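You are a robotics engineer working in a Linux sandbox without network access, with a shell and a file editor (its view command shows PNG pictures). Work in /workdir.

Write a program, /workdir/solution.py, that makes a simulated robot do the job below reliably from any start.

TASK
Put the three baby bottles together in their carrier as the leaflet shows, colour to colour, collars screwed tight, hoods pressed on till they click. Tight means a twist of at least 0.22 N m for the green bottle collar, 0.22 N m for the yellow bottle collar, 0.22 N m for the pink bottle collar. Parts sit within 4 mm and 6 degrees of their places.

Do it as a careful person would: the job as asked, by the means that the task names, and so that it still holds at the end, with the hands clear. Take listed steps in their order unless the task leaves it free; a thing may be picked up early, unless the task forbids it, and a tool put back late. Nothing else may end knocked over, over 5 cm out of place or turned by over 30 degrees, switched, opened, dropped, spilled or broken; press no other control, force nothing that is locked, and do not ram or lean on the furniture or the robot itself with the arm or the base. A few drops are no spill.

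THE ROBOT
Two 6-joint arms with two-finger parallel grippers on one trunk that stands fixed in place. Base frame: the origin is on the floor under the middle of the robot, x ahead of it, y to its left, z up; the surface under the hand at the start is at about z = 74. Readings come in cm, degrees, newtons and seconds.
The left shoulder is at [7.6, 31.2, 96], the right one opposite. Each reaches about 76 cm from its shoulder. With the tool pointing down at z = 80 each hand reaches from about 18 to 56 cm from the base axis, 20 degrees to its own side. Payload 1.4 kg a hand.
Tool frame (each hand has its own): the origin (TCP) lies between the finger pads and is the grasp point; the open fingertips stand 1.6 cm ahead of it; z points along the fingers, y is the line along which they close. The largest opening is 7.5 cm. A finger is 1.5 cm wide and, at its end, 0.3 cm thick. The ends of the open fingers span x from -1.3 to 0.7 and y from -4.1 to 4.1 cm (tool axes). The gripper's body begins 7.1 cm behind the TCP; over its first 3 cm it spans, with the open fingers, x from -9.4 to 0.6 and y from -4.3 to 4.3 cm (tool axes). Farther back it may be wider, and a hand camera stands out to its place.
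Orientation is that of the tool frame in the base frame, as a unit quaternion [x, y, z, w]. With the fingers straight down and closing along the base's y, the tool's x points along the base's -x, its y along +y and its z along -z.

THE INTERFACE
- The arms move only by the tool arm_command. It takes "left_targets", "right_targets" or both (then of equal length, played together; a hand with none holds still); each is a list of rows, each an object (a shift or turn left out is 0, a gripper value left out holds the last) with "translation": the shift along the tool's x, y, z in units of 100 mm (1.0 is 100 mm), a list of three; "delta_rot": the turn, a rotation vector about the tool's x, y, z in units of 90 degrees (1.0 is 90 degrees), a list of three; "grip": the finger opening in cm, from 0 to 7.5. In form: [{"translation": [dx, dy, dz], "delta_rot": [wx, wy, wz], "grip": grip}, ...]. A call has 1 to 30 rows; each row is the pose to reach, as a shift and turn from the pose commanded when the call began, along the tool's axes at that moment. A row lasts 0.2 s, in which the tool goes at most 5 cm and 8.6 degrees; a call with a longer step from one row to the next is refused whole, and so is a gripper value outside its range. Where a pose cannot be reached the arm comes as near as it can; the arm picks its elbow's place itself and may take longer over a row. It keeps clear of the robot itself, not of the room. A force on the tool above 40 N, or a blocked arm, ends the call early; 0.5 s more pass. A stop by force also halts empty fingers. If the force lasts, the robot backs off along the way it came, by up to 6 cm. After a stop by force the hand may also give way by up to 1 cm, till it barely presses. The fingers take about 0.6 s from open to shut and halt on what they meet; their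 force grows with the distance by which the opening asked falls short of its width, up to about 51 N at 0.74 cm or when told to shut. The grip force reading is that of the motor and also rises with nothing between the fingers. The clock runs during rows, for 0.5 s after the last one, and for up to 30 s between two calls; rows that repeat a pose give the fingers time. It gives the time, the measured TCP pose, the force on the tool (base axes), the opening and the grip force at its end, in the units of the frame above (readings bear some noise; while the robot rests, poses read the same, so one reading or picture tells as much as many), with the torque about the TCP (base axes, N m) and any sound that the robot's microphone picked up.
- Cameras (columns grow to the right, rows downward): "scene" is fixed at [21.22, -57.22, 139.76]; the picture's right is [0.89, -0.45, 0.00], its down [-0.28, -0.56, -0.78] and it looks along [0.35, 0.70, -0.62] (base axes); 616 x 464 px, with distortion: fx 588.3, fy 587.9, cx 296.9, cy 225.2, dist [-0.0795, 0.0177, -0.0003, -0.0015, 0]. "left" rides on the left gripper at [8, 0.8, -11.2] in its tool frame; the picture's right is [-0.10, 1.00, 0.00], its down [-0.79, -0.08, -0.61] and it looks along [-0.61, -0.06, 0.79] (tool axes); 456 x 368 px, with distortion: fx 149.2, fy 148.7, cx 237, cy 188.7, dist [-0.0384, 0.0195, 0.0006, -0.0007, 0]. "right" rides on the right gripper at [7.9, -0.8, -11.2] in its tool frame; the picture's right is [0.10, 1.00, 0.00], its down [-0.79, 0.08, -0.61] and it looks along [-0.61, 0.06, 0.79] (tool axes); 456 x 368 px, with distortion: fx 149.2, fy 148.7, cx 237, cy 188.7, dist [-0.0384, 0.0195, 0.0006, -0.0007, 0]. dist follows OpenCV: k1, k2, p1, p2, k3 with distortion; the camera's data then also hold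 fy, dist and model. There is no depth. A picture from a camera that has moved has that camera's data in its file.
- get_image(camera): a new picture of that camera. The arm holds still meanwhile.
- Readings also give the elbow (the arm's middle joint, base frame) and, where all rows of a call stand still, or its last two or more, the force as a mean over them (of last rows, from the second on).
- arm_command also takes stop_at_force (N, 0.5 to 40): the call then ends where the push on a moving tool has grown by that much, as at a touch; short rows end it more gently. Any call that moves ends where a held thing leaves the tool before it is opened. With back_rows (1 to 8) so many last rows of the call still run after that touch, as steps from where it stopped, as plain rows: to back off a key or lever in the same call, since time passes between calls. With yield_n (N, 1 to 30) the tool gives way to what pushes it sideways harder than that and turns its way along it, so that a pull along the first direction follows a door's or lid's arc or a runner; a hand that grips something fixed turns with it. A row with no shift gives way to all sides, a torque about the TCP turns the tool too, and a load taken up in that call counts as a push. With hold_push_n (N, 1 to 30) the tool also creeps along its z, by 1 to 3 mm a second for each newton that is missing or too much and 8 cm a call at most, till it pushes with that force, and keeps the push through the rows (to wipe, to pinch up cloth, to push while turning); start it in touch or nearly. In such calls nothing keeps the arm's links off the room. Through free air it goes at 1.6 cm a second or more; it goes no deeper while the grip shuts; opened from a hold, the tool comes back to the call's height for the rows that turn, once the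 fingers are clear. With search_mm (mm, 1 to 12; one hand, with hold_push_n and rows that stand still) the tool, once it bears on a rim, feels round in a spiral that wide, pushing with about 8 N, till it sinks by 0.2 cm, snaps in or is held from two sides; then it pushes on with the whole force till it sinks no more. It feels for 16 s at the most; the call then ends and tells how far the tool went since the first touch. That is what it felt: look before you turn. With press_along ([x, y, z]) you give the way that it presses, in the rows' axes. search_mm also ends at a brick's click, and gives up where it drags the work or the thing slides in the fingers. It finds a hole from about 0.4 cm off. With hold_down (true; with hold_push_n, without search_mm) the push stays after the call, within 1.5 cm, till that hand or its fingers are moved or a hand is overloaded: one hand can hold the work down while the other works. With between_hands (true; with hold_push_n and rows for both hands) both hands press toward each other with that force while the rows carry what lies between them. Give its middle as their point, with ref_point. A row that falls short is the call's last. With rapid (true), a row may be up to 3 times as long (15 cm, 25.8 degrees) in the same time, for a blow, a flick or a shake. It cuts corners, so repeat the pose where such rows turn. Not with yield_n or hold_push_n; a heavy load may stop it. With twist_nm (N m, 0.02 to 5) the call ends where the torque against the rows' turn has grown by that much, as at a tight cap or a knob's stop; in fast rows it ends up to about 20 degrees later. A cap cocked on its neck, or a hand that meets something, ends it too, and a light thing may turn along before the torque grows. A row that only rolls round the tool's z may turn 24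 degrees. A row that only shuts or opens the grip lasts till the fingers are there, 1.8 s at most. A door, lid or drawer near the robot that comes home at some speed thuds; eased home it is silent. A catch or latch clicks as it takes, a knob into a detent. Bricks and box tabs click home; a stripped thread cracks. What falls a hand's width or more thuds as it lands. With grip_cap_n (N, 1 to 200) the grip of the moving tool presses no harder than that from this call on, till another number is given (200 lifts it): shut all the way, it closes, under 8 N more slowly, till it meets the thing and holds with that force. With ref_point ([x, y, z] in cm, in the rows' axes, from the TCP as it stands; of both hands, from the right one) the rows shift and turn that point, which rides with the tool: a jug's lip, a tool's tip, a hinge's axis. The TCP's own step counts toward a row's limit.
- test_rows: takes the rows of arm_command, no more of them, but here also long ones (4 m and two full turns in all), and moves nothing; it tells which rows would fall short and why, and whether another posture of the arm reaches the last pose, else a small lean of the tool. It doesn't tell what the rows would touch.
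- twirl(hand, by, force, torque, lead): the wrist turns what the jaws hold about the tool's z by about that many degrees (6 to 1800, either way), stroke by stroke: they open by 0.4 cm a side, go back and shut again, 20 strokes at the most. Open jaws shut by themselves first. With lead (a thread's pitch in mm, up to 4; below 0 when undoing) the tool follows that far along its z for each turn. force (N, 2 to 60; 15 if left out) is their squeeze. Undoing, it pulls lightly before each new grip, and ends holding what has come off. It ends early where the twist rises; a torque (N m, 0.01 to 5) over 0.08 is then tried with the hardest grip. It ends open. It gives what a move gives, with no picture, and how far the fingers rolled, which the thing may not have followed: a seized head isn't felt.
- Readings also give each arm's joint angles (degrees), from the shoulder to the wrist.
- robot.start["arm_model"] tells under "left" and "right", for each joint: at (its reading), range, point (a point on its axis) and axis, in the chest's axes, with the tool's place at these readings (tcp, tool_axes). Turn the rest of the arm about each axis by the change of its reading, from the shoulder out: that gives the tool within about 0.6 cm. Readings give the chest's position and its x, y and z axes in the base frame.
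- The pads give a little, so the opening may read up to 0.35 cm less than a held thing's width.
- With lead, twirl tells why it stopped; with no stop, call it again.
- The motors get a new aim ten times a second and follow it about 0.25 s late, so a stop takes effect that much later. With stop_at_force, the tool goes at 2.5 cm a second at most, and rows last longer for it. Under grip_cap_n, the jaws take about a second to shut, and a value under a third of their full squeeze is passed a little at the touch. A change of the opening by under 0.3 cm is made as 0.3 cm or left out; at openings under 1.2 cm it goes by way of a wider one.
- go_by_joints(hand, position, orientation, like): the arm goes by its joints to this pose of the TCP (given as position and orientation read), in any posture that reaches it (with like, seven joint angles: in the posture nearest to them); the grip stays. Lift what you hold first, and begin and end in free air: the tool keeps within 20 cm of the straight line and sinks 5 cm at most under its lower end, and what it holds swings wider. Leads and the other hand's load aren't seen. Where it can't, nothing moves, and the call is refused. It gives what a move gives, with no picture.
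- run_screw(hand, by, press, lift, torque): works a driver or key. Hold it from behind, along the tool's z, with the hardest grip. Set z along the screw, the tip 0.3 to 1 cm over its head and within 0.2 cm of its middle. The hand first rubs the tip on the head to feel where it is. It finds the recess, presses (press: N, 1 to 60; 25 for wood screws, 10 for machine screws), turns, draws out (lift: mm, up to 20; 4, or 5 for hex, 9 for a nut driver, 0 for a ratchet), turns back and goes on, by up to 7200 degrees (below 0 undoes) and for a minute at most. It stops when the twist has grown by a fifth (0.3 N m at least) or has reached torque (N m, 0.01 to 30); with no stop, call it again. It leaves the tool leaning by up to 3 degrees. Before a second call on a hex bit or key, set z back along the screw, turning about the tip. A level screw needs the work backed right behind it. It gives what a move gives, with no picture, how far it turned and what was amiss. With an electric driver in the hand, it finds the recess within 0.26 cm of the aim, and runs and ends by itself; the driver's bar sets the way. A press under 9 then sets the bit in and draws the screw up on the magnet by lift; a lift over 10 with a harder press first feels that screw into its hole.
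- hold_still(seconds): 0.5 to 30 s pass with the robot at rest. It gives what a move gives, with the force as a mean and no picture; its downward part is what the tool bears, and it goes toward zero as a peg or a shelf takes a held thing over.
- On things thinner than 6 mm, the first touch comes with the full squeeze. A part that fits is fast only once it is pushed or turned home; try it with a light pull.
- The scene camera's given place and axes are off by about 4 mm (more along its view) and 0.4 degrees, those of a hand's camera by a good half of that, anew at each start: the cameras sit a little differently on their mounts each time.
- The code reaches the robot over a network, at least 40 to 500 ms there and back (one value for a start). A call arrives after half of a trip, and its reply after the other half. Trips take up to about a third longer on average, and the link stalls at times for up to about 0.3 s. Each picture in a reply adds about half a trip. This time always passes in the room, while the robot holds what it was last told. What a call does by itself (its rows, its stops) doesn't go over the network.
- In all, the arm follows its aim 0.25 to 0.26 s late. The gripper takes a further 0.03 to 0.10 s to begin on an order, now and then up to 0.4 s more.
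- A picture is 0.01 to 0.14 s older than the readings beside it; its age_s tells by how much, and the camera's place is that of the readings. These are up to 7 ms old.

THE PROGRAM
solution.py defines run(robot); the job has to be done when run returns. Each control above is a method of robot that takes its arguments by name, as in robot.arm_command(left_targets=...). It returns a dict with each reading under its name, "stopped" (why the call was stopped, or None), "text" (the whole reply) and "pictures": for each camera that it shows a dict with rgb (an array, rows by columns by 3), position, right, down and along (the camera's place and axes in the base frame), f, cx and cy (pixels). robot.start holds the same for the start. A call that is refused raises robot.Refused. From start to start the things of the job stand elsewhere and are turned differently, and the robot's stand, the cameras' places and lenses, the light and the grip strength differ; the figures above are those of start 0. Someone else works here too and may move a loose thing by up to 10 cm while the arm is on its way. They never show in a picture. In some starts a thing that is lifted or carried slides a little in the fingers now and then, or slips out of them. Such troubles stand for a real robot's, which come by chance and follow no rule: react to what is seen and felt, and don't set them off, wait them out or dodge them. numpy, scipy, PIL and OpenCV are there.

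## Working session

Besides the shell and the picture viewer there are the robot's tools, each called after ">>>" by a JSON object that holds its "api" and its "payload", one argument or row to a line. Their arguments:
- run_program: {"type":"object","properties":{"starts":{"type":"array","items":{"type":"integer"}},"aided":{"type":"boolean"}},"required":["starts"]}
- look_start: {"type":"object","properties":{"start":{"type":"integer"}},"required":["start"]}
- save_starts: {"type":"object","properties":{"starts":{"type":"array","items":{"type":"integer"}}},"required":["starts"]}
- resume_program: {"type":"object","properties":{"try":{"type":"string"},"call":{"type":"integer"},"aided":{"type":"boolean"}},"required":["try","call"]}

Start 0 reads:
time_s: 0.0
left_position: [24.0, 48.08, 99.55]
left_orientation: [-0.004, 1.0, 0.003, -0.004]
left_wrist_force: [0.6, 0.5, 1.1]
left_torque: [-0.02, 0.04, 0.02]
left_opening: 7.5
left_grip_force: 0.0
left_joint angles: [-38.7, 3.7, 0.0, 97.4, 79.2, 90.5, -38.2]
left_elbow: [8.88, 32.3, 122.29]
right_position: [32.27, -8.66, 96.19]
right_orientation: [-0.004, 1.0, 0.005, 0.001]
right_wrist_force: [-1.0, -0.4, 0.5]
right_torque: [0.05, 0.0, 0.0]
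right_opening: 7.5
right_grip_force: 0.0
right_joint angles: [34.7, 22.2, 0.0, 82.1, 75.4, 89.5, 34.2]
right_elbow: [15.89, -23.2, 120.39]
chest position: [0.0, -0.02, 96.01]
chest axes: [[1.0, 0.0, 0.0], [0.0, 1.0, 0.0], [0.0, 0.0, 1.0]]
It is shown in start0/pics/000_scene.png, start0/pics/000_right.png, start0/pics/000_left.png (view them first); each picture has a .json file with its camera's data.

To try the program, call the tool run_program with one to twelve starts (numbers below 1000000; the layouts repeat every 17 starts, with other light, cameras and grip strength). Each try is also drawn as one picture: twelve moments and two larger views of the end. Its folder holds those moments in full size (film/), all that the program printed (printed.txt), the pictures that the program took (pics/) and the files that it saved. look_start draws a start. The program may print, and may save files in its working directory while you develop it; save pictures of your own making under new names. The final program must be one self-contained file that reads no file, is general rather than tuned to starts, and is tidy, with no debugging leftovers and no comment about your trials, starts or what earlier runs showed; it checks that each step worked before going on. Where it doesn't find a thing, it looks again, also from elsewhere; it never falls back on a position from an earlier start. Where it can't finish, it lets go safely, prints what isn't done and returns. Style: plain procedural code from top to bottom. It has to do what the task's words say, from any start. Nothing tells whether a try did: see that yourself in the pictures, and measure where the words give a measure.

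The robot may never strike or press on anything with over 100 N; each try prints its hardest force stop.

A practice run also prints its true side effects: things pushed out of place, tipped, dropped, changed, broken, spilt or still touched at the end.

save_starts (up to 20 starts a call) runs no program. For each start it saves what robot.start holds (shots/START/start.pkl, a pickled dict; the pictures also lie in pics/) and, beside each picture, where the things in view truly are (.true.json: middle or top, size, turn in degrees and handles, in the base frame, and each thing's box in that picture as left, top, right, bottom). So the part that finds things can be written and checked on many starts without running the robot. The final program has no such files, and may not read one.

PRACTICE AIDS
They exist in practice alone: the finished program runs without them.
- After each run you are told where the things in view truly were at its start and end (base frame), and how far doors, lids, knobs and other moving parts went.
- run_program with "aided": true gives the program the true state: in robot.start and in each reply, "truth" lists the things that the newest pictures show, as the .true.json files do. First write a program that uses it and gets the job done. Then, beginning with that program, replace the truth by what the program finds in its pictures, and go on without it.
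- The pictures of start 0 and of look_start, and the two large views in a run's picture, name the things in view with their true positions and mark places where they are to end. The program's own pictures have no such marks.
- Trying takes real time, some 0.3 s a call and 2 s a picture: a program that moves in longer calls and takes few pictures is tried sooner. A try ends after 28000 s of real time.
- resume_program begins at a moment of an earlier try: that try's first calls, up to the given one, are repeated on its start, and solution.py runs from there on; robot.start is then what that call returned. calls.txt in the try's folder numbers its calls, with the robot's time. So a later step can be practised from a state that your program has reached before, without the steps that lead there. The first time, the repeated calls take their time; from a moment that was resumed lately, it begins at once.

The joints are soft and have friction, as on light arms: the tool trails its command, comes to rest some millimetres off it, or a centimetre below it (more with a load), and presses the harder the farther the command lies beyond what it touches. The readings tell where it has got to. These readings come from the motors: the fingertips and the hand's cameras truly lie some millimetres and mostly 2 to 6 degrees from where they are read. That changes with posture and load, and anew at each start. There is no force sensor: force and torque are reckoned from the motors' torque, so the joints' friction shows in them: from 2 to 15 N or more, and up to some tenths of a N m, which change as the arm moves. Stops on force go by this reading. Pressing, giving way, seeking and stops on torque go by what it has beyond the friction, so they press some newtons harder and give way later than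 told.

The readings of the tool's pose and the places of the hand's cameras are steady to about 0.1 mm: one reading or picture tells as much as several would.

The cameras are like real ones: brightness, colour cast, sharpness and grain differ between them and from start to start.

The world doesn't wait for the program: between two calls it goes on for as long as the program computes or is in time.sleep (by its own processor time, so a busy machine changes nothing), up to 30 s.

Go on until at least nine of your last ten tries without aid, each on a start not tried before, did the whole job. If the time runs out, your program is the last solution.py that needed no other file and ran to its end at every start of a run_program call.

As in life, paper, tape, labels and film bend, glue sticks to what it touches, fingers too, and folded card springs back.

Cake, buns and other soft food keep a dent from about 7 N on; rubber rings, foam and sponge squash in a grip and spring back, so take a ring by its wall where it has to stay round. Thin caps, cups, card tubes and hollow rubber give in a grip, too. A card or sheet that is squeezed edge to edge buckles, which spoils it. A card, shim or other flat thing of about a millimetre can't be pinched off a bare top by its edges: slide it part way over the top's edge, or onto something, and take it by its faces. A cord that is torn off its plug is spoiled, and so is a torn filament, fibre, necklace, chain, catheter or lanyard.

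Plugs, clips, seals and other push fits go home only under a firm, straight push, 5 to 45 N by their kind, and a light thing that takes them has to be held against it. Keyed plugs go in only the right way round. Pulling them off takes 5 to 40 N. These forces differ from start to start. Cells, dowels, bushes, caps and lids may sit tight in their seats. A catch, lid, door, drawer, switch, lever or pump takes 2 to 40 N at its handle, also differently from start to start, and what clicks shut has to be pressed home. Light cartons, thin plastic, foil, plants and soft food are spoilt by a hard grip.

```bash
cd /workdir; ls -laR . | head -50; cat start0/pics/*.json; nproc; free -g; python3 -c "import cv2, scipy, numpy, sys; print(cv2.__version__, scipy.__version__, numpy.__version__, sys.version)"
```

```text
.:
total 16
drwxr-xr-x  4 agent agent 4096 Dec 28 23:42 .
drwxr-xr-x 22 root  root  4096 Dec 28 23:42 ..
drwxr-xr-x  2 agent agent 4096 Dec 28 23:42 pics
drwxr-xr-x  3 agent agent 4096 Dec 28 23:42 start0

./pics:
total 8
drwxr-xr-x 2 agent agent 4096 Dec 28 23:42 .
drwxr-xr-x 4 agent agent 4096 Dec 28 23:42 ..

./start0:
total 12
drwxr-xr-x 3 agent agent 4096 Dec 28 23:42 .
drwxr-xr-x 4 agent agent 4096 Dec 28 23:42 ..
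drwxr-xr-x 2 agent agent 4096 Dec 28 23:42 pics

./start0/pics:
total 1008
drwxr-xr-x 2 agent agent   4096 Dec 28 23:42 .
drwxr-xr-x 3 agent agent   4096 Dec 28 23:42 ..
-rw-r--r-- 1 agent agent    274 Jan  1  1970 000_left.json
-rw-r--r-- 1 agent agent 270069 Jan  1  1970 000_left.png
-rw-r--r-- 1 agent agent    275 Jan  1  1970 000_right.json
-rw-r--r-- 1 agent agent 248549 Jan  1  1970 000_right.png
-rw-r--r-- 1 agent agent    277 Jan  1  1970 000_scene.json
-rw-r--r-- 1 agent agent 489155 Jan  1  1970 000_scene.png
{"position": [16.16, 48.61, 110.85], "right": [0.0877, 0.9962, 0.0027], "down": [0.793, -0.0715, 0.605], "along": [0.6028, -0.0509, -0.7962], "f": 149.2, "cx": 237.0, "cy": 188.7, "fy": 148.7, "dist": [-0.0384, 0.0195, 0.0006, -0.0007, 0], "model": "radial", "age_s": 0.027}{"position": [24.36, -9.59, 107.37], "right": [-0.1072, 0.9942, 0.0089], "down": [0.7863, 0.0793, 0.6128], "along": [0.6085, 0.0727, -0.7903], "f": 149.2, "cx": 237.0, "cy": 188.7, "fy": 148.7, "dist": [-0.0384, 0.0195, 0.0006, -0.0007, 0], "model": "radial", "age_s": 0.027}{"position": [21.22, -57.22, 139.76], "right": [0.8948, -0.4465, 0.0], "down": [-0.2784, -0.5578, -0.7819], "along": [0.3491, 0.6996, -0.6234], "f": 588.3, "cx": 296.9, "cy": 225.2, "fy": 587.9, "dist": [-0.0795, 0.0177, -0.0003, -0.0015, 0], "model": "radial", "age_s": 0.037}2
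               total        used        free      shared  buff/cache   available
Mem:               3           0           3           0           0           3
Swap:              0           0           0
4.12.0 1.16.1 2.3.5 3.13.15 (main, Aug  5 2026, 12:25:43) [GCC 15.3.0]
```

View /workdir/start0/pics/000_scene.png

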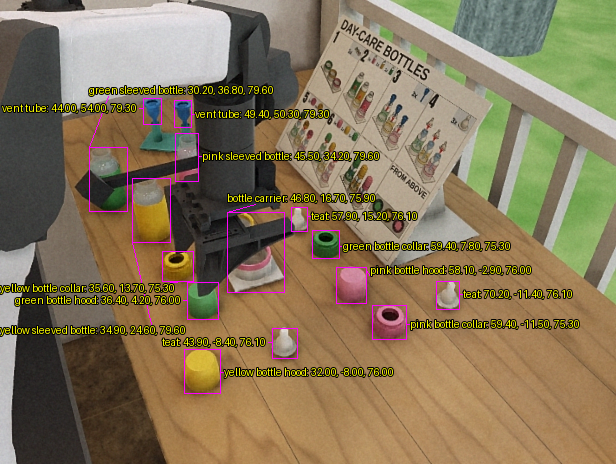

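View /workdir/start0/pics/000_right.png

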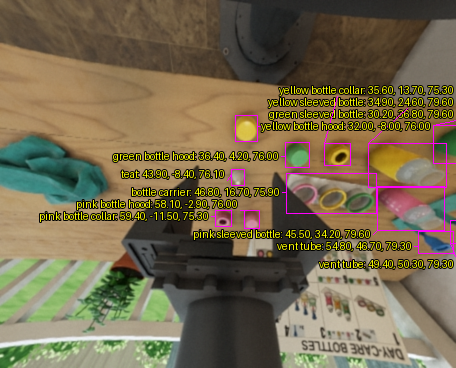

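View /workdir/start0/pics/000_left.png

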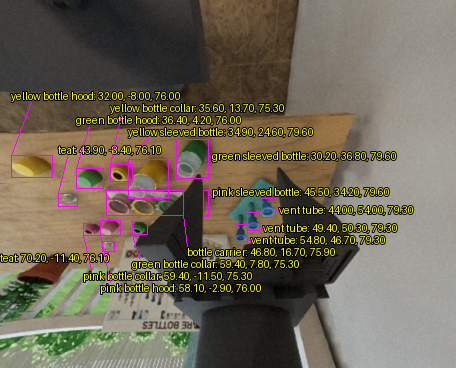

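>>> {"api": "save_starts", "payload": {
  "starts": [0,1,2,3,4,5,6,7,8,9,10,11,12,13,14,15,16]
}}

```text
shots/0: start.pkl, pics/000_scene.true.json, pics/000_right.true.json, pics/000_left.true.json
shots/1: start.pkl, pics/000_scene.true.json, pics/000_right.true.json, pics/000_left.true.json
shots/2: start.pkl, pics/000_scene.true.json, pics/000_right.true.json, pics/000_left.true.json
shots/3: start.pkl, pics/000_scene.true.json, pics/000_right.true.json, pics/000_left.true.json
shots/4: start.pkl, pics/000_scene.true.json, pics/000_right.true.json, pics/000_left.true.json
shots/5: start.pkl, pics/000_scene.true.json, pics/000_right.true.json, pics/000_left.true.json
shots/6: start.pkl, pics/000_scene.true.json, pics/000_right.true.json, pics/000_left.true.json
shots/7: start.pkl, pics/000_scene.true.json, pics/000_right.true.json, pics/000_left.true.json
shots/8: start.pkl, pics/000_scene.true.json, pics/000_right.true.json, pics/000_left.true.json
shots/9: start.pkl, pics/000_scene.true.json, pics/000_right.true.json, pics/000_left.true.json
shots/10: start.pkl, pics/000_scene.true.json, pics/000_right.true.json, pics/000_left.true.json
shots/11: start.pkl, pics/000_scene.true.json, pics/000_right.true.json, pics/000_left.true.json
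shots/12: start.pkl, pics/000_scene.true.json, pics/000_right.true.json, pics/000_left.true.json
shots/13: start.pkl, pics/000_scene.true.json, pics/000_right.true.json, pics/000_left.true.json
shots/14: start.pkl, pics/000_scene.true.json, pics/000_right.true.json, pics/000_left.true.json
shots/15: start.pkl, pics/000_scene.true.json, pics/000_right.true.json, pics/000_left.true.json
shots/16: start.pkl, pics/000_scene.true.json, pics/000_right.true.json, pics/000_left.true.json
```

```bash
cd /workdir; ls -la shots/0 shots/0/pics; cat shots/0/pics/000_scene.true.json; echo; python3 -c "
import pickle
s=pickle.load(open('shots/0/start.pkl','rb'))
for k,v in s.items():
    if k=='pictures':
        for c,p in v.items(): print(c,{a:(b.shape if hasattr(b,'shape') else b) for a,b in p.items()})
    else: print(k, ':', v)
"
```

```text
shots/0:
total 1840
drwxr-xr-x  3 agent agent    4096 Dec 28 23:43 .
drwxr-xr-x 19 agent agent    4096 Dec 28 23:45 ..
drwxr-xr-x  2 agent agent    4096 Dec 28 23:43 pics
-rw-r--r--  1 agent agent 1869296 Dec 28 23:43 start.pkl

shots/0/pics:
total 1000
drwxr-xr-x 2 agent agent   4096 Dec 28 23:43 .
drwxr-xr-x 3 agent agent   4096 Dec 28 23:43 ..
-rw-r--r-- 1 agent agent    274 Jan  1  1970 000_left.json
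-rw-r--r-- 1 agent agent 262030 Jan  1  1970 000_left.png
-rw-r--r-- 1 agent agent   2633 Jan  1  1970 000_left.true.json
-rw-r--r-- 1 agent agent    275 Jan  1  1970 000_right.json
-rw-r--r-- 1 agent agent 237568 Jan  1  1970 000_right.png
-rw-r--r-- 1 agent agent   2552 Jan  1  1970 000_right.true.json
-rw-r--r-- 1 agent agent    277 Jan  1  1970 000_scene.json
-rw-r--r-- 1 agent agent 490865 Jan  1  1970 000_scene.png
-rw-r--r-- 1 agent agent   2637 Jan  1  1970 000_scene.true.json
{"time_s": 0.0, "things": [{"name": "bottle carrier", "centre": [46.8, 16.7, 75.9], "size": [24.5, 8.2, 3.8], "yaw": -94.0, "tilt": 0, "foot_top_z": [74.0, 77.8], "box": [227, 212, 284, 292]}, {"name": "green sleeved bottle", "centre": [30.2, 36.8, 79.6], "size": [5.4, 5.4, 11.2], "yaw": 136.0, "tilt": 0, "foot_top_z": [74.0, 85.2], "box": [89, 147, 127, 211]}, {"name": "vent tube", "centre": [44.0, 54.0, 79.3], "size": [3.5, 3.5, 9.0], "yaw": -124.0, "tilt": 0, "foot_top_z": [74.8, 83.8], "box": [143, 98, 161, 124]}, {"name": "teat", "centre": [70.2, -11.4, 76.1], "size": [3.5, 3.5, 4.2], "yaw": -161.0, "tilt": 0, "foot_top_z": [74.0, 78.2], "box": [436, 281, 459, 309]}, {"name": "yellow sleeved bottle", "centre": [34.9, 24.6, 79.6], "size": [5.4, 5.4, 11.2], "yaw": 127.0, "tilt": 0, "foot_top_z": [74.0, 85.2], "box": [132, 178, 170, 242]}, {"name": "vent tube", "centre": [49.4, 50.3, 79.3], "size": [3.5, 3.5, 9.0], "yaw": -124.0, "tilt": 0, "foot_top_z": [74.8, 83.8], "box": [174, 100, 191, 127]}, {"name": "teat", "centre": [43.9, -8.4, 76.1], "size": [3.5, 3.5, 4.2], "yaw": -168.0, "tilt": 0, "foot_top_z": [74.0, 78.2], "box": [272, 328, 297, 358]}, {"name": "pink sleeved bottle", "centre": [45.5, 34.2, 79.6], "size": [5.4, 5.4, 11.2], "yaw": 1.0, "tilt": 0, "foot_top_z": [74.0, 85.2], "box":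 [175, 133, 198, 181]}, {"name": "vent tube", "centre": [54.8, 46.7, 79.3], "size": [3.5, 3.5, 9.0], "yaw": -124.0, "tilt": 0, "foot_top_z": [74.8, 83.8]}, {"name": "teat", "centre": [57.9, 15.2, 76.1], "size": [3.5, 3.5, 4.2], "yaw": 32.0, "tilt": 0, "foot_top_z": [74.0, 78.2], "box": [291, 207, 307, 231]}, {"name": "green bottle collar", "centre": [59.4, 7.8, 75.3], "size": [4.7, 4.7, 2.6], "yaw": 24.0, "tilt": 0, "foot_top_z": [74.0, 76.6], "box": [312, 230, 339, 258]}, {"name": "green bottle hood", "centre": [36.4, 4.2, 76.0], "size": [4.6, 4.6, 4.0], "yaw": -42.0, "tilt": 0, "foot_top_z": [74.0, 78.0], "box": [187, 282, 218, 319]}, {"name": "yellow bottle collar", "centre": [35.6, 13.7, 75.3], "size": [4.7, 4.7, 2.6], "yaw": 121.0, "tilt": 0, "foot_top_z": [74.0, 76.6], "box": [162, 251, 193, 281]}, {"name": "yellow bottle hood", "centre": [32.0, -8.0, 76.0], "size": [4.6, 4.6, 4.0], "yaw": -63.0, "tilt": 0, "foot_top_z": [74.0, 78.0], "box": [184, 349, 220, 393]}, {"name": "pink bottle collar", "centre": [59.4, -11.5, 75.3], "size": [4.7, 4.7, 2.6], "yaw": -70.0, "tilt": 0, "foot_top_z": [74.0, 76.6], "box": [372, 305, 406, 339]}, {"name": "pink bottle hood", "centre": [58.1, -2.9, 76.0], "size": [4.6, 4.6, 4.0], "yaw": 66.0, "tilt": 0, "foot_top_z": [74.0, 78.0], "box": [336, 267, 366, 303]}]}
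stopped : None
text : time_s: 0.0
left_position: [24.0, 48.08, 99.55]
left_orientation: [-0.004, 1.0, 0.003, -0.004]
left_wrist_force: [0.6, 0.5, 1.1]
left_torque: [-0.02, 0.04, 0.02]
left_opening: 7.5
left_grip_force: 0.0
left_joint angles: [-38.7, 3.7, 0.0, 97.4, 79.2, 90.5, -38.2]
left_elbow: [8.88, 32.3, 122.29]
right_position: [32.27, -8.66, 96.19]
right_orientation: [-0.004, 1.0, 0.005, 0.001]
right_wrist_force: [-1.0, -0.4, 0.5]
right_torque: [0.05, 0.0, 0.0]
right_opening: 7.5
right_grip_force: 0.0
right_joint angles: [34.7, 22.2, 0.0, 82.1, 75.4, 89.5, 34.2]
right_elbow: [15.89, -23.2, 120.39]
chest position: [0.0, -0.02, 96.01]
chest axes: [[1.0, 0.0, 0.0], [0.0, 1.0, 0.0], [0.0, 0.0, 1.0]]
time_s : 0.0
left_position : [24.0, 48.08, 99.55]
left_orientation : [-0.004, 1.0, 0.003, -0.004]
left_wrist_force : [0.6, 0.5, 1.1]
left_torque : [-0.02, 0.04, 0.02]
left_opening : 7.5
left_grip_force : 0.0
left_joint angles : [-38.7, 3.7, 0.0, 97.4, 79.2, 90.5, -38.2]
left_elbow : [8.88, 32.3, 122.29]
right_position : [32.27, -8.66, 96.19]
right_orientation : [-0.004, 1.0, 0.005, 0.001]
right_wrist_force : [-1.0, -0.4, 0.5]
right_torque : [0.05, 0.0, 0.0]
right_opening : 7.5
right_grip_force : 0.0
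right_joint angles : [34.7, 22.2, 0.0, 82.1, 75.4, 89.5, 34.2]
right_elbow : [15.89, -23.2, 120.39]
chest position : [0.0, -0.02, 96.01]
chest axes : [[1.0, 0.0, 0.0], [0.0, 1.0, 0.0], [0.0, 0.0, 1.0]]
scene {'position': (3,), 'right': (3,), 'down': (3,), 'along': (3,), 'f': 588.3, 'cx': 296.9, 'cy': 225.2, 'fy': 587.9, 'dist': (5,), 'model': 'radial', 'age_s': 0.037, 'rgb': (464, 616, 3)}
right {'position': (3,), 'right': (3,), 'down': (3,), 'along': (3,), 'f': 149.2, 'cx': 237.0, 'cy': 188.7, 'fy': 148.7, 'dist': (5,), 'model': 'radial', 'age_s': 0.027, 'rgb': (368, 456, 3)}
left {'position': (3,), 'right': (3,), 'down': (3,), 'along': (3,), 'f': 149.2, 'cx': 237.0, 'cy': 188.7, 'fy': 148.7, 'dist': (5,), 'model': 'radial', 'age_s': 0.027, 'rgb': (368, 456, 3)}
arm_model : {'left': {'at': [-38.69, 3.67, 0.0, 97.36, 79.15, 90.5, -38.18], 'range': [[-148.0, 173.0], [-88.0, 118.0], [0.0, 0.0], [2.0, 175.0], [-88.0, 88.0], [2.0, 178.0], [-118.0, 118.0]], 'point': [[6.0, 30.0, -4.09], [7.56, 31.25, 0.0], [7.56, 31.25, 0.0], [8.88, 32.31, 26.35], [28.55, 48.06, 27.55], [31.61, 50.51, 20.14], [28.5, 48.06, 16.62]], 'axis': [[0.0, 0.0, -1.0], [-0.6252, 0.7805, 0.0], [0.0, 0.0, 0.0], [-0.6252, 0.7805, 0.0], [-0.6252, 0.7805, 0.0], [0.7805, 0.6252, -0.0032], [0.0079, -0.0048, 1.0]], 'slides': [False, False, False, False, False, False, False], 'tcp': [24.0, 48.09, 3.55], 'tool_axes': [[-0.9999, -0.009, 0.0079], [-0.009, 0.9999, 0.0049], [-0.0079, 0.0048, -1.0]]}, 'right': {'at': [34.68, 22.22, 0.0, 82.06, 75.35, 89.54, 34.16], 'range': [[-148.0, 173.0], [-88.0, 118.0], [0.0, 0.0], [2.0, 175.0], [-88.0, 88.0], [2.0, 178.0], [-118.0, 118.0]], 'point': [[6.0, -30.0, -4.09], [7.64, -28.86, 0.0], [7.64, -28.86, 0.0], [15.85, -23.18, 24.44], [36.59, -8.83, 24.21], [39.88, -6.56, 16.84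], [36.64, -8.77, 13.28]], 'axis': [[0.0, 0.0, 1.0], [-0.569, 0.8224, 0.0], [0.0, 0.0, 0.0], [-0.569, 0.8224, 0.0], [-0.569, 0.8224, 0.0], [-0.8223, -0.569, -0.0065], [0.0008, 0.0102, -0.9999]], 'slides': [False, False, False, False, False, False, False], 'tcp': [32.25, -8.67, 0.18], 'tool_axes': [[-1.0, -0.0091, -0.0009], [-0.0091, 0.9999, 0.0102], [0.0008, 0.0102, -0.9999]]}}
```

```bash
cd /workdir; mkdir -p view; python3 -c "
import cv2
im=cv2.imread('shots/0/pics/000_scene.png')
cv2.imwrite('view/s0.png',cv2.resize(im,None,fx=2.5,fy=2.5,interpolation=cv2.INTER_CUBIC))
cv2.imwrite('view/s0l.png',cv2.resize(im[0:280,260:510],None,fx=5,fy=5,interpolation=cv2.INTER_CUBIC))
"
```

```text
(no output)
```

View /workdir/view/s0.png

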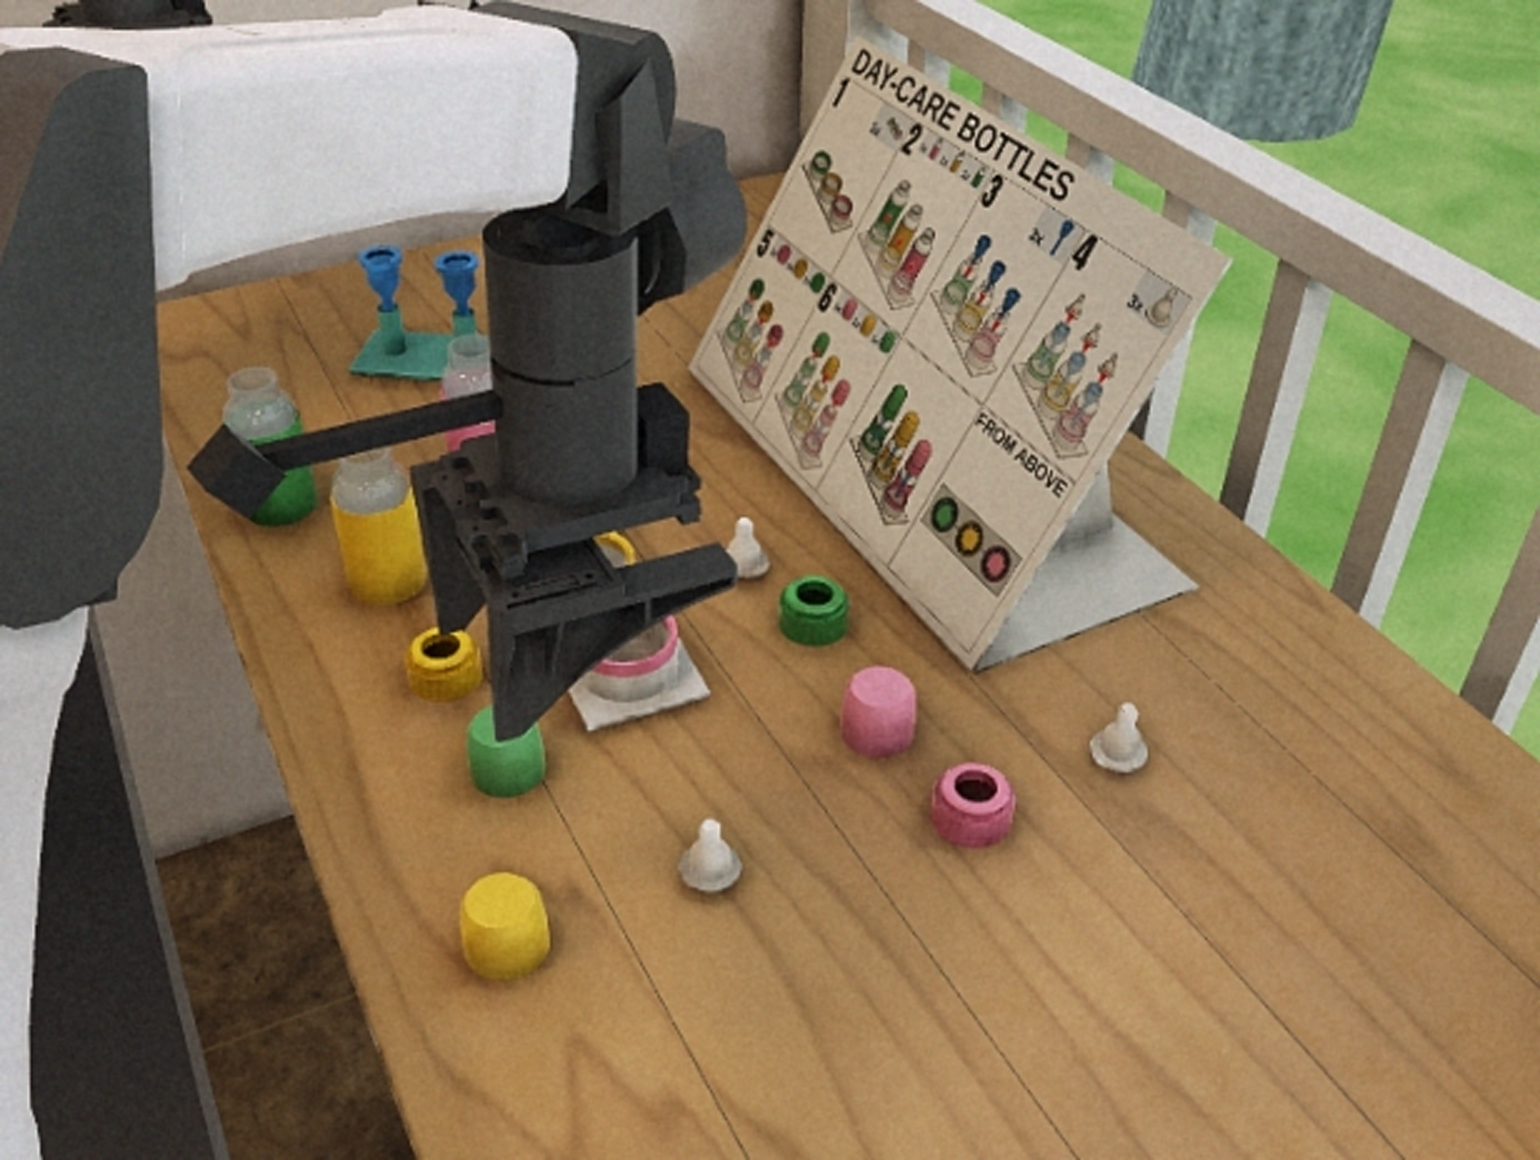

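View /workdir/view/s0l.png

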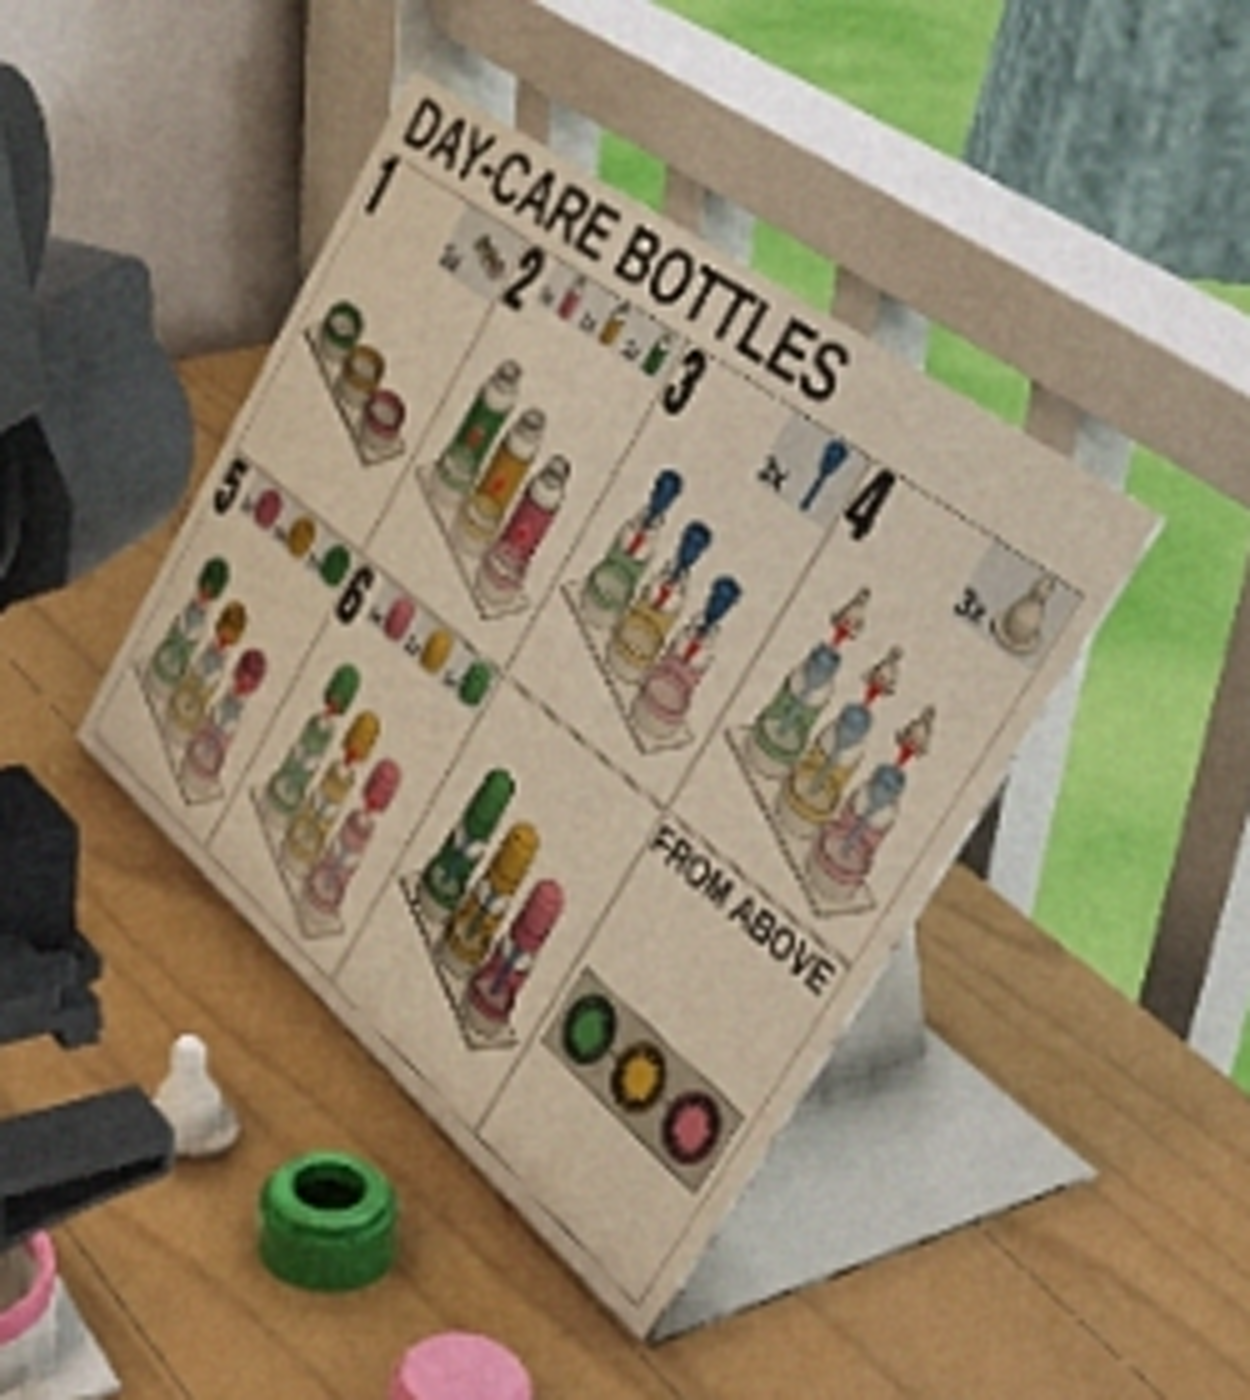

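```bash
cd /workdir; python3 -c "
import cv2, numpy as np
for k,rng in enumerate([range(0,6),range(6,12),range(11,17)]):
    ims=[cv2.imread(f'shots/{i}/pics/000_scene.png') for i in rng]
    print([im.shape for im in ims])
    ims=[cv2.putText(cv2.resize(im,(616,464)),str(i),(10,30),0,1,(0,0,255),2) for i,im in zip(rng,ims)]
    cv2.imwrite(f'view/m{k}.png',np.vstack([np.hstack(ims[:3]),np.hstack(ims[3:])]))
"
python3 -c "
import json,pickle
for i in range(17):
    T={}
    for c in ['scene','left','right']:
        for t in json.load(open(f'shots/{i}/pics/000_{c}.true.json'))['things']:
            T[(t['name'],tuple(t['centre']))]=t
    s=pickle.load(open(f'shots/{i}/start.pkl','rb'))
    print('---',i,s['left_position'],s['right_position'],s['chest position'],s['pictures']['scene']['position'],s['pictures']['scene']['along'], s['pictures']['scene']['f'], s['pictures']['left']['f'])
    print('; '.join(f\"{k[0].replace('bottle ','').replace('sleeved ','')} {k[1][0]},{k[1][1]}\"+(f\" yaw{T[k]['yaw']} z{T[k]['foot_top_z']} {T[k]['size']}\" if 'carrier' in k[0] else '') for k in sorted(T)))
"
```

```text
[(464, 616, 3), (464, 616, 3), (464, 616, 3), (464, 616, 3), (464, 616, 3), (464, 616, 3)]
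[(464, 616, 3), (464, 616, 3), (464, 616, 3), (464, 616, 3), (464, 616, 3), (464, 616, 3)]
[(464, 616, 3), (464, 616, 3), (464, 616, 3), (464, 616, 3), (464, 616, 3), (464, 616, 3)]
--- 0 [24.0, 48.08, 99.55] [32.27, -8.66, 96.19] [0.0, -0.02, 96.01] [ 21.22 -57.22 139.76] [ 0.3491  0.6996 -0.6234] 588.3 149.2
carrier 46.8,16.7 yaw-94.0 z[74.0, 77.8] [24.5, 8.2, 3.8]; green collar 59.4,7.8; green hood 36.4,4.2; green bottle 30.2,36.8; pink collar 59.4,-11.5; pink hood 58.1,-2.9; pink bottle 45.5,34.2; teat 43.9,-8.4; teat 57.9,15.2; teat 70.2,-11.4; vent tube 44.0,54.0; vent tube 49.4,50.3; vent tube 54.8,46.7; yellow collar 35.6,13.7; yellow hood 32.0,-8.0; yellow bottle 34.9,24.6
--- 1 [26.95, 5.46, 96.09] [40.0, -29.9, 95.81] [0.02, -0.01, 96.02] [  8.97  -3.91 181.86] [ 0.2347  0.0219 -0.9718] 497.0 149.2
carrier 42.8,2.8 yaw-83.0 z[74.0, 77.8] [24.5, 8.2, 3.8]; green collar 64.1,-30.1; green hood 30.6,-24.5; green bottle 25.2,27.3; pink collar 44.4,-29.7; pink hood 24.4,-14.0; pink bottle 31.4,16.1; teat 25.4,4.4; teat 30.6,-34.3; teat 54.1,8.9; vent tube 33.3,29.8; vent tube 39.8,29.8; vent tube 46.3,29.8; yellow collar 32.5,-4.8; yellow hood 56.7,-4.6; yellow bottle 23.0,16.6
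--- 2 [35.03, 23.35, 99.32] [26.45, -7.53, 100.63] [-0.0, -0.0, 95.99] [ 26.06  -4.03 183.4 ] [ 0.1617  0.1333 -0.9778] 471.5 149.2
carrier 52.9,23.2 yaw-94.0 z[74.0, 77.8] [24.5, 8.2, 3.8]; green collar 55.9,-24.8; green hood 65.6,-20.5; green bottle 34.6,30.7; pink collar 58.3,-6.3; pink hood 47.7,-0.3; pink bottle 35.5,20.1; teat 38.9,5.8; teat 44.0,-13.3; teat 55.2,6.5; vent tube 42.9,51.7; vent tube 48.4,55.2; vent tube 53.9,58.6; yellow collar 43.6,28.5; yellow hood 50.0,-12.8; yellow bottle 33.1,49.8
--- 3 [28.43, 42.14, 96.49] [28.65, -17.2, 101.7] [0.01, 0.01, 96.0] [  6.91  20.34 177.48] [ 0.3006 -0.1971 -0.9332] 588.3 149.2
carrier 44.0,11.5 yaw-168.0 z[74.0, 77.8] [24.5, 8.2, 3.8]; green collar 53.8,-33.2; green hood 31.6,-17.1; green bottle 49.5,30.6; pink collar 26.2,2.4; pink hood 24.8,-7.4; pink bottle 23.6,18.7; teat 31.8,-29.7; teat 43.6,-13.6; teat 46.9,-19.6; vent tube 27.9,41.2; vent tube 33.2,37.4; vent tube 38.4,33.7; yellow collar 51.0,-5.3; yellow hood 29.0,-39.6; yellow bottle 40.0,-1.8
--- 4 [27.7, 43.21, 98.99] [34.38, -19.38, 96.14] [0.0, -0.02, 95.97] [ 1.9000e-01 -3.2010e+01  2.1246e+02] [ 0.2337  0.2044 -0.9506] 588.3 149.2
carrier 38.3,11.3 yaw-89.0 z[74.0, 77.8] [24.5, 8.2, 3.8]; green collar 42.1,-20.8; green hood 20.0,-5.4; green bottle 27.0,13.0; pink collar 56.4,-30.8; pink hood 19.5,-15.7; pink bottle 47.9,20.6; teat 30.4,4.2; teat 40.3,-8.2; teat 47.7,-1.9; vent tube 29.8,36.9; vent tube 35.7,39.7; vent tube 41.5,42.5; yellow collar 36.7,-33.7; yellow hood 29.8,-8.7; yellow bottle 26.1,25.5
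--- 5 [32.51, 22.67, 99.93] [27.16, -3.5, 100.04] [-0.01, 0.01, 96.01] [ 13.79  43.13 179.18] [ 0.1632 -0.2537 -0.9534] 530.4 149.2
carrier 41.8,11.2 yaw9.0 z[74.0, 77.8] [24.5, 8.2, 3.8]; green collar 48.8,-15.3; green hood 35.0,-2.7; green bottle 42.3,29.6; pink collar 48.5,-1.7; pink hood 24.3,-20.8; pink bottle 52.6,24.3; teat 23.6,21.1; teat 32.2,30.2; teat 61.8,-8.8; vent tube 32.3,43.2; vent tube 38.8,43.4; vent tube 45.3,43.6; yellow collar 20.7,3.0; yellow hood 32.3,-12.5; yellow bottle 39.2,54.4
--- 6 [28.13, 43.08, 101.41] [32.8, -22.05, 99.6] [0.01, -0.0, 96.0] [  6.86   8.72 219.74] [ 0.2842 -0.0214 -0.9585] 588.3 149.2
carrier 51.7,7.7 yaw-92.0 z[74.0, 77.8] [24.5, 8.2, 3.8]; green collar 50.8,-9.5; green hood 35.8,-14.9; green bottle 57.8,29.5; pink collar 39.5,11.6; pink hood 64.1,-36.3; pink bottle 38.8,24.5; teat 31.9,16.3; teat 41.2,-7.1; teat 60.7,-7.6; vent tube 45.2,39.9; vent tube 51.6,39.2; vent tube 58.1,38.4; yellow collar 45.9,-30.4; yellow hood 39.4,0.3; yellow bottle 35.6,47.1
--- 7 [34.66, 18.99, 96.12] [31.58, -10.87, 98.18] [-0.0, 0.01, 95.99] [ 16.38  38.05 179.57] [ 0.2595 -0.2423 -0.9349] 564.8 149.2
carrier 53.0,10.0 yaw-90.0 z[74.0, 77.8] [24.5, 8.2, 3.8]; green collar 38.2,5.0; green hood 62.7,3.1; green bottle 38.1,32.1; pink collar 57.1,-9.3; pink hood 40.0,-3.6; pink bottle 62.7,23.7; teat 34.8,19.1; teat 63.6,10.5; teat 67.4,-17.8; vent tube 49.5,38.5; vent tube 55.7,36.6; vent tube 62.0,34.7; yellow collar 42.1,-11.0; yellow hood 50.7,-19.9; yellow bottle 46.5,53.3
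--- 8 [26.33, 45.5, 96.06] [29.98, -14.68, 98.83] [-0.02, 0.0, 96.0] [ 15.58 -62.67 192.87] [ 0.195   0.5169 -0.8336] 588.3 149.2
carrier 56.4,11.4 yaw-90.0 z[74.0, 77.8] [24.5, 8.2, 3.8]; green collar 60.5,-5.7; green hood 66.1,-16.4; green bottle 33.5,30.7; pink collar 43.6,-2.6; pink hood 52.5,-9.2; pink bottle 48.9,49.6; teat 39.9,-26.4; teat 42.7,-14.2; teat 45.2,9.6; vent tube 45.2,38.0; vent tube 51.6,38.7; vent tube 58.1,39.3; yellow collar 34.2,8.7; yellow hood 55.1,-27.1; yellow bottle 42.6,22.7
--- 9 [30.75, 37.13, 96.37] [30.24, -25.52, 101.12] [0.01, 0.0, 96.0] [ -11.37 -114.59  219.22] [ 0.2467  0.6031 -0.7585] 588.3 149.2
carrier 37.8,9.8 yaw-180.0 z[74.0, 77.8] [24.5, 8.2, 3.8]; green collar 48.8,-13.6; green hood 34.6,-18.8; green bottle 48.7,37.0; pink collar 53.8,-38.8; pink hood 33.0,-40.1; pink bottle 31.0,48.0; teat 20.2,-27.5; teat 22.7,-0.9; teat 44.2,-4.6; vent tube 26.0,31.6; vent tube 32.2,33.5; vent tube 38.4,35.4; yellow collar 20.8,-38.7; yellow hood 50.3,-28.3; yellow bottle 27.6,21.1
--- 10 [25.63, 46.75, 95.96] [30.83, -12.83, 98.7] [-0.01, -0.02, 96.0] [ 19.19  54.9  208.51] [ 0.2073 -0.2621 -0.9425] 553.0 149.2
carrier 52.4,21.4 yaw-102.0 z[74.0, 77.8] [24.5, 8.2, 3.8]; green collar 63.7,11.2; green hood 37.4,1.1; green bottle 46.4,44.6; pink collar 32.7,13.5; pink hood 53.6,-10.2; pink bottle 58.9,44.9; teat 41.3,22.8; teat 42.3,-20.8; teat 50.6,-20.3; vent tube 33.7,57.3; vent tube 40.2,57.3; vent tube 46.7,57.3; yellow collar 63.6,-4.5; yellow hood 40.2,10.3; yellow bottle 39.5,31.9
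--- 11 [31.61, 10.8, 98.91] [31.48, -11.75, 96.13] [0.01, 0.02, 95.98] [ 25.64 -68.17 141.8 ] [ 0.1423  0.7275 -0.6712] 461.3 149.2
carrier 48.0,10.0 yaw-90.0 z[74.0, 77.8] [24.5, 8.2, 3.8]; green collar 30.7,-32.9; green hood 37.1,-24.1; green bottle 34.3,28.9; pink collar 56.3,-10.8; pink hood 51.0,-19.4; pink bottle 37.8,2.9; teat 29.9,-18.1; teat 37.6,16.9; teat 47.5,-7.9; vent tube 41.8,44.6; vent tube 48.3,43.7; vent tube 54.7,42.8; yellow collar 36.5,-7.3; yellow hood 57.8,3.5; yellow bottle 58.3,17.3
--- 12 [25.63, 46.83, 96.05] [31.0, -12.41, 100.66] [-0.0, 0.02, 96.01] [ 23.2   20.15 181.7 ] [ 0.2033 -0.1596 -0.966 ] 522.7 149.2
carrier 53.0,10.0 yaw-90.0 z[74.0, 77.8] [24.5, 8.2, 3.8]; green collar 52.2,-34.1; green hood 60.6,-24.8; green bottle 63.1,20.4; pink collar 38.9,-10.2; pink hood 42.0,-20.5; pink bottle 42.9,2.1; teat 42.2,10.1; teat 46.2,-27.0; teat 61.0,10.8; vent tube 47.1,40.2; vent tube 52.9,43.2; vent tube 58.7,46.2; yellow collar 43.3,17.2; yellow hood 47.1,-9.0; yellow bottle 36.6,28.1
--- 13 [23.36, 48.77, 98.47] [30.88, -30.18, 98.45] [-0.02, 0.01, 96.0] [-13.13 -20.19 166.66] [ 0.5623  0.2822 -0.7773] 588.3 149.2
carrier 46.1,16.6 yaw-85.0 z[74.0, 77.8] [24.5, 8.2, 3.8]; green collar 41.4,-15.7; green hood 52.6,-10.8; green bottle 26.9,34.1; pink collar 30.9,-15.2; pink hood 35.7,5.2; pink bottle 56.4,36.0; teat 43.3,-0.3; teat 57.2,11.1; teat 58.0,-19.7; vent tube 37.5,45.5; vent tube 44.0,45.5; vent tube 50.5,45.5; yellow collar 33.0,18.1; yellow hood 53.4,-29.8; yellow bottle 56.1,57.8
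--- 14 [28.11, 43.11, 96.07] [40.01, -30.1, 96.08] [0.01, 0.0, 96.01] [ 19.87  -0.42 177.76] [ 0.1508  0.0682 -0.9862] 417.1 149.2
carrier 42.3,15.5 yaw-89.0 z[74.0, 77.8] [24.5, 8.2, 3.8]; green collar 27.8,-5.6; green hood 53.9,0.2; green bottle 26.1,29.4; pink collar 29.7,14.0; pink hood 29.7,-30.8; pink bottle 52.9,14.2; teat 43.3,-3.2; teat 46.5,-10.3; teat 52.7,-12.9; vent tube 27.4,39.3; vent tube 33.9,39.1; vent tube 40.4,38.8; yellow collar 30.8,-16.3; yellow hood 39.7,-29.1; yellow bottle 52.6,36.4
--- 15 [32.91, 22.16, 96.6] [26.69, -6.98, 99.28] [-0.0, -0.01, 96.01] [ 19.06 -64.99 142.05] [ 0.2876  0.7686 -0.5715] 588.3 149.2
carrier 56.5,15.9 yaw87.0 z[74.0, 77.8] [24.5, 8.2, 3.8]; green collar 62.6,-20.5; green hood 29.0,-0.7; green bottle 42.0,54.8; pink collar 38.3,16.4; pink hood 46.9,-10.5; pink bottle 56.2,35.1; teat 31.4,20.6; teat 46.7,11.2; teat 57.8,-12.5; vent tube 31.8,41.0; vent tube 38.3,41.2; vent tube 44.8,41.5; yellow collar 40.8,2.1; yellow hood 36.5,-10.1; yellow bottle 29.8,29.2
--- 16 [30.15, 38.67, 95.94] [34.96, -26.96, 99.36] [0.01, 0.0, 95.99] [-10.45  42.22 167.96] [ 0.4178 -0.4012 -0.8152] 580.4 149.2
carrier 43.0,5.0 yaw-90.0 z[74.0, 77.8] [24.5, 8.2, 3.8]; green collar 55.5,-19.0; green hood 61.9,-32.2; green bottle 32.2,11.6; pink collar 24.0,-1.5; pink hood 42.8,-17.9; pink bottle 24.1,13.0; teat 34.7,-10.8; teat 35.1,-17.5; teat 42.4,-36.7; vent tube 27.2,35.0; vent tube 33.6,36.0; vent tube 40.0,37.0; yellow collar 24.6,-20.1; yellow hood 55.1,3.2; yellow bottle 63.3,38.5
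```

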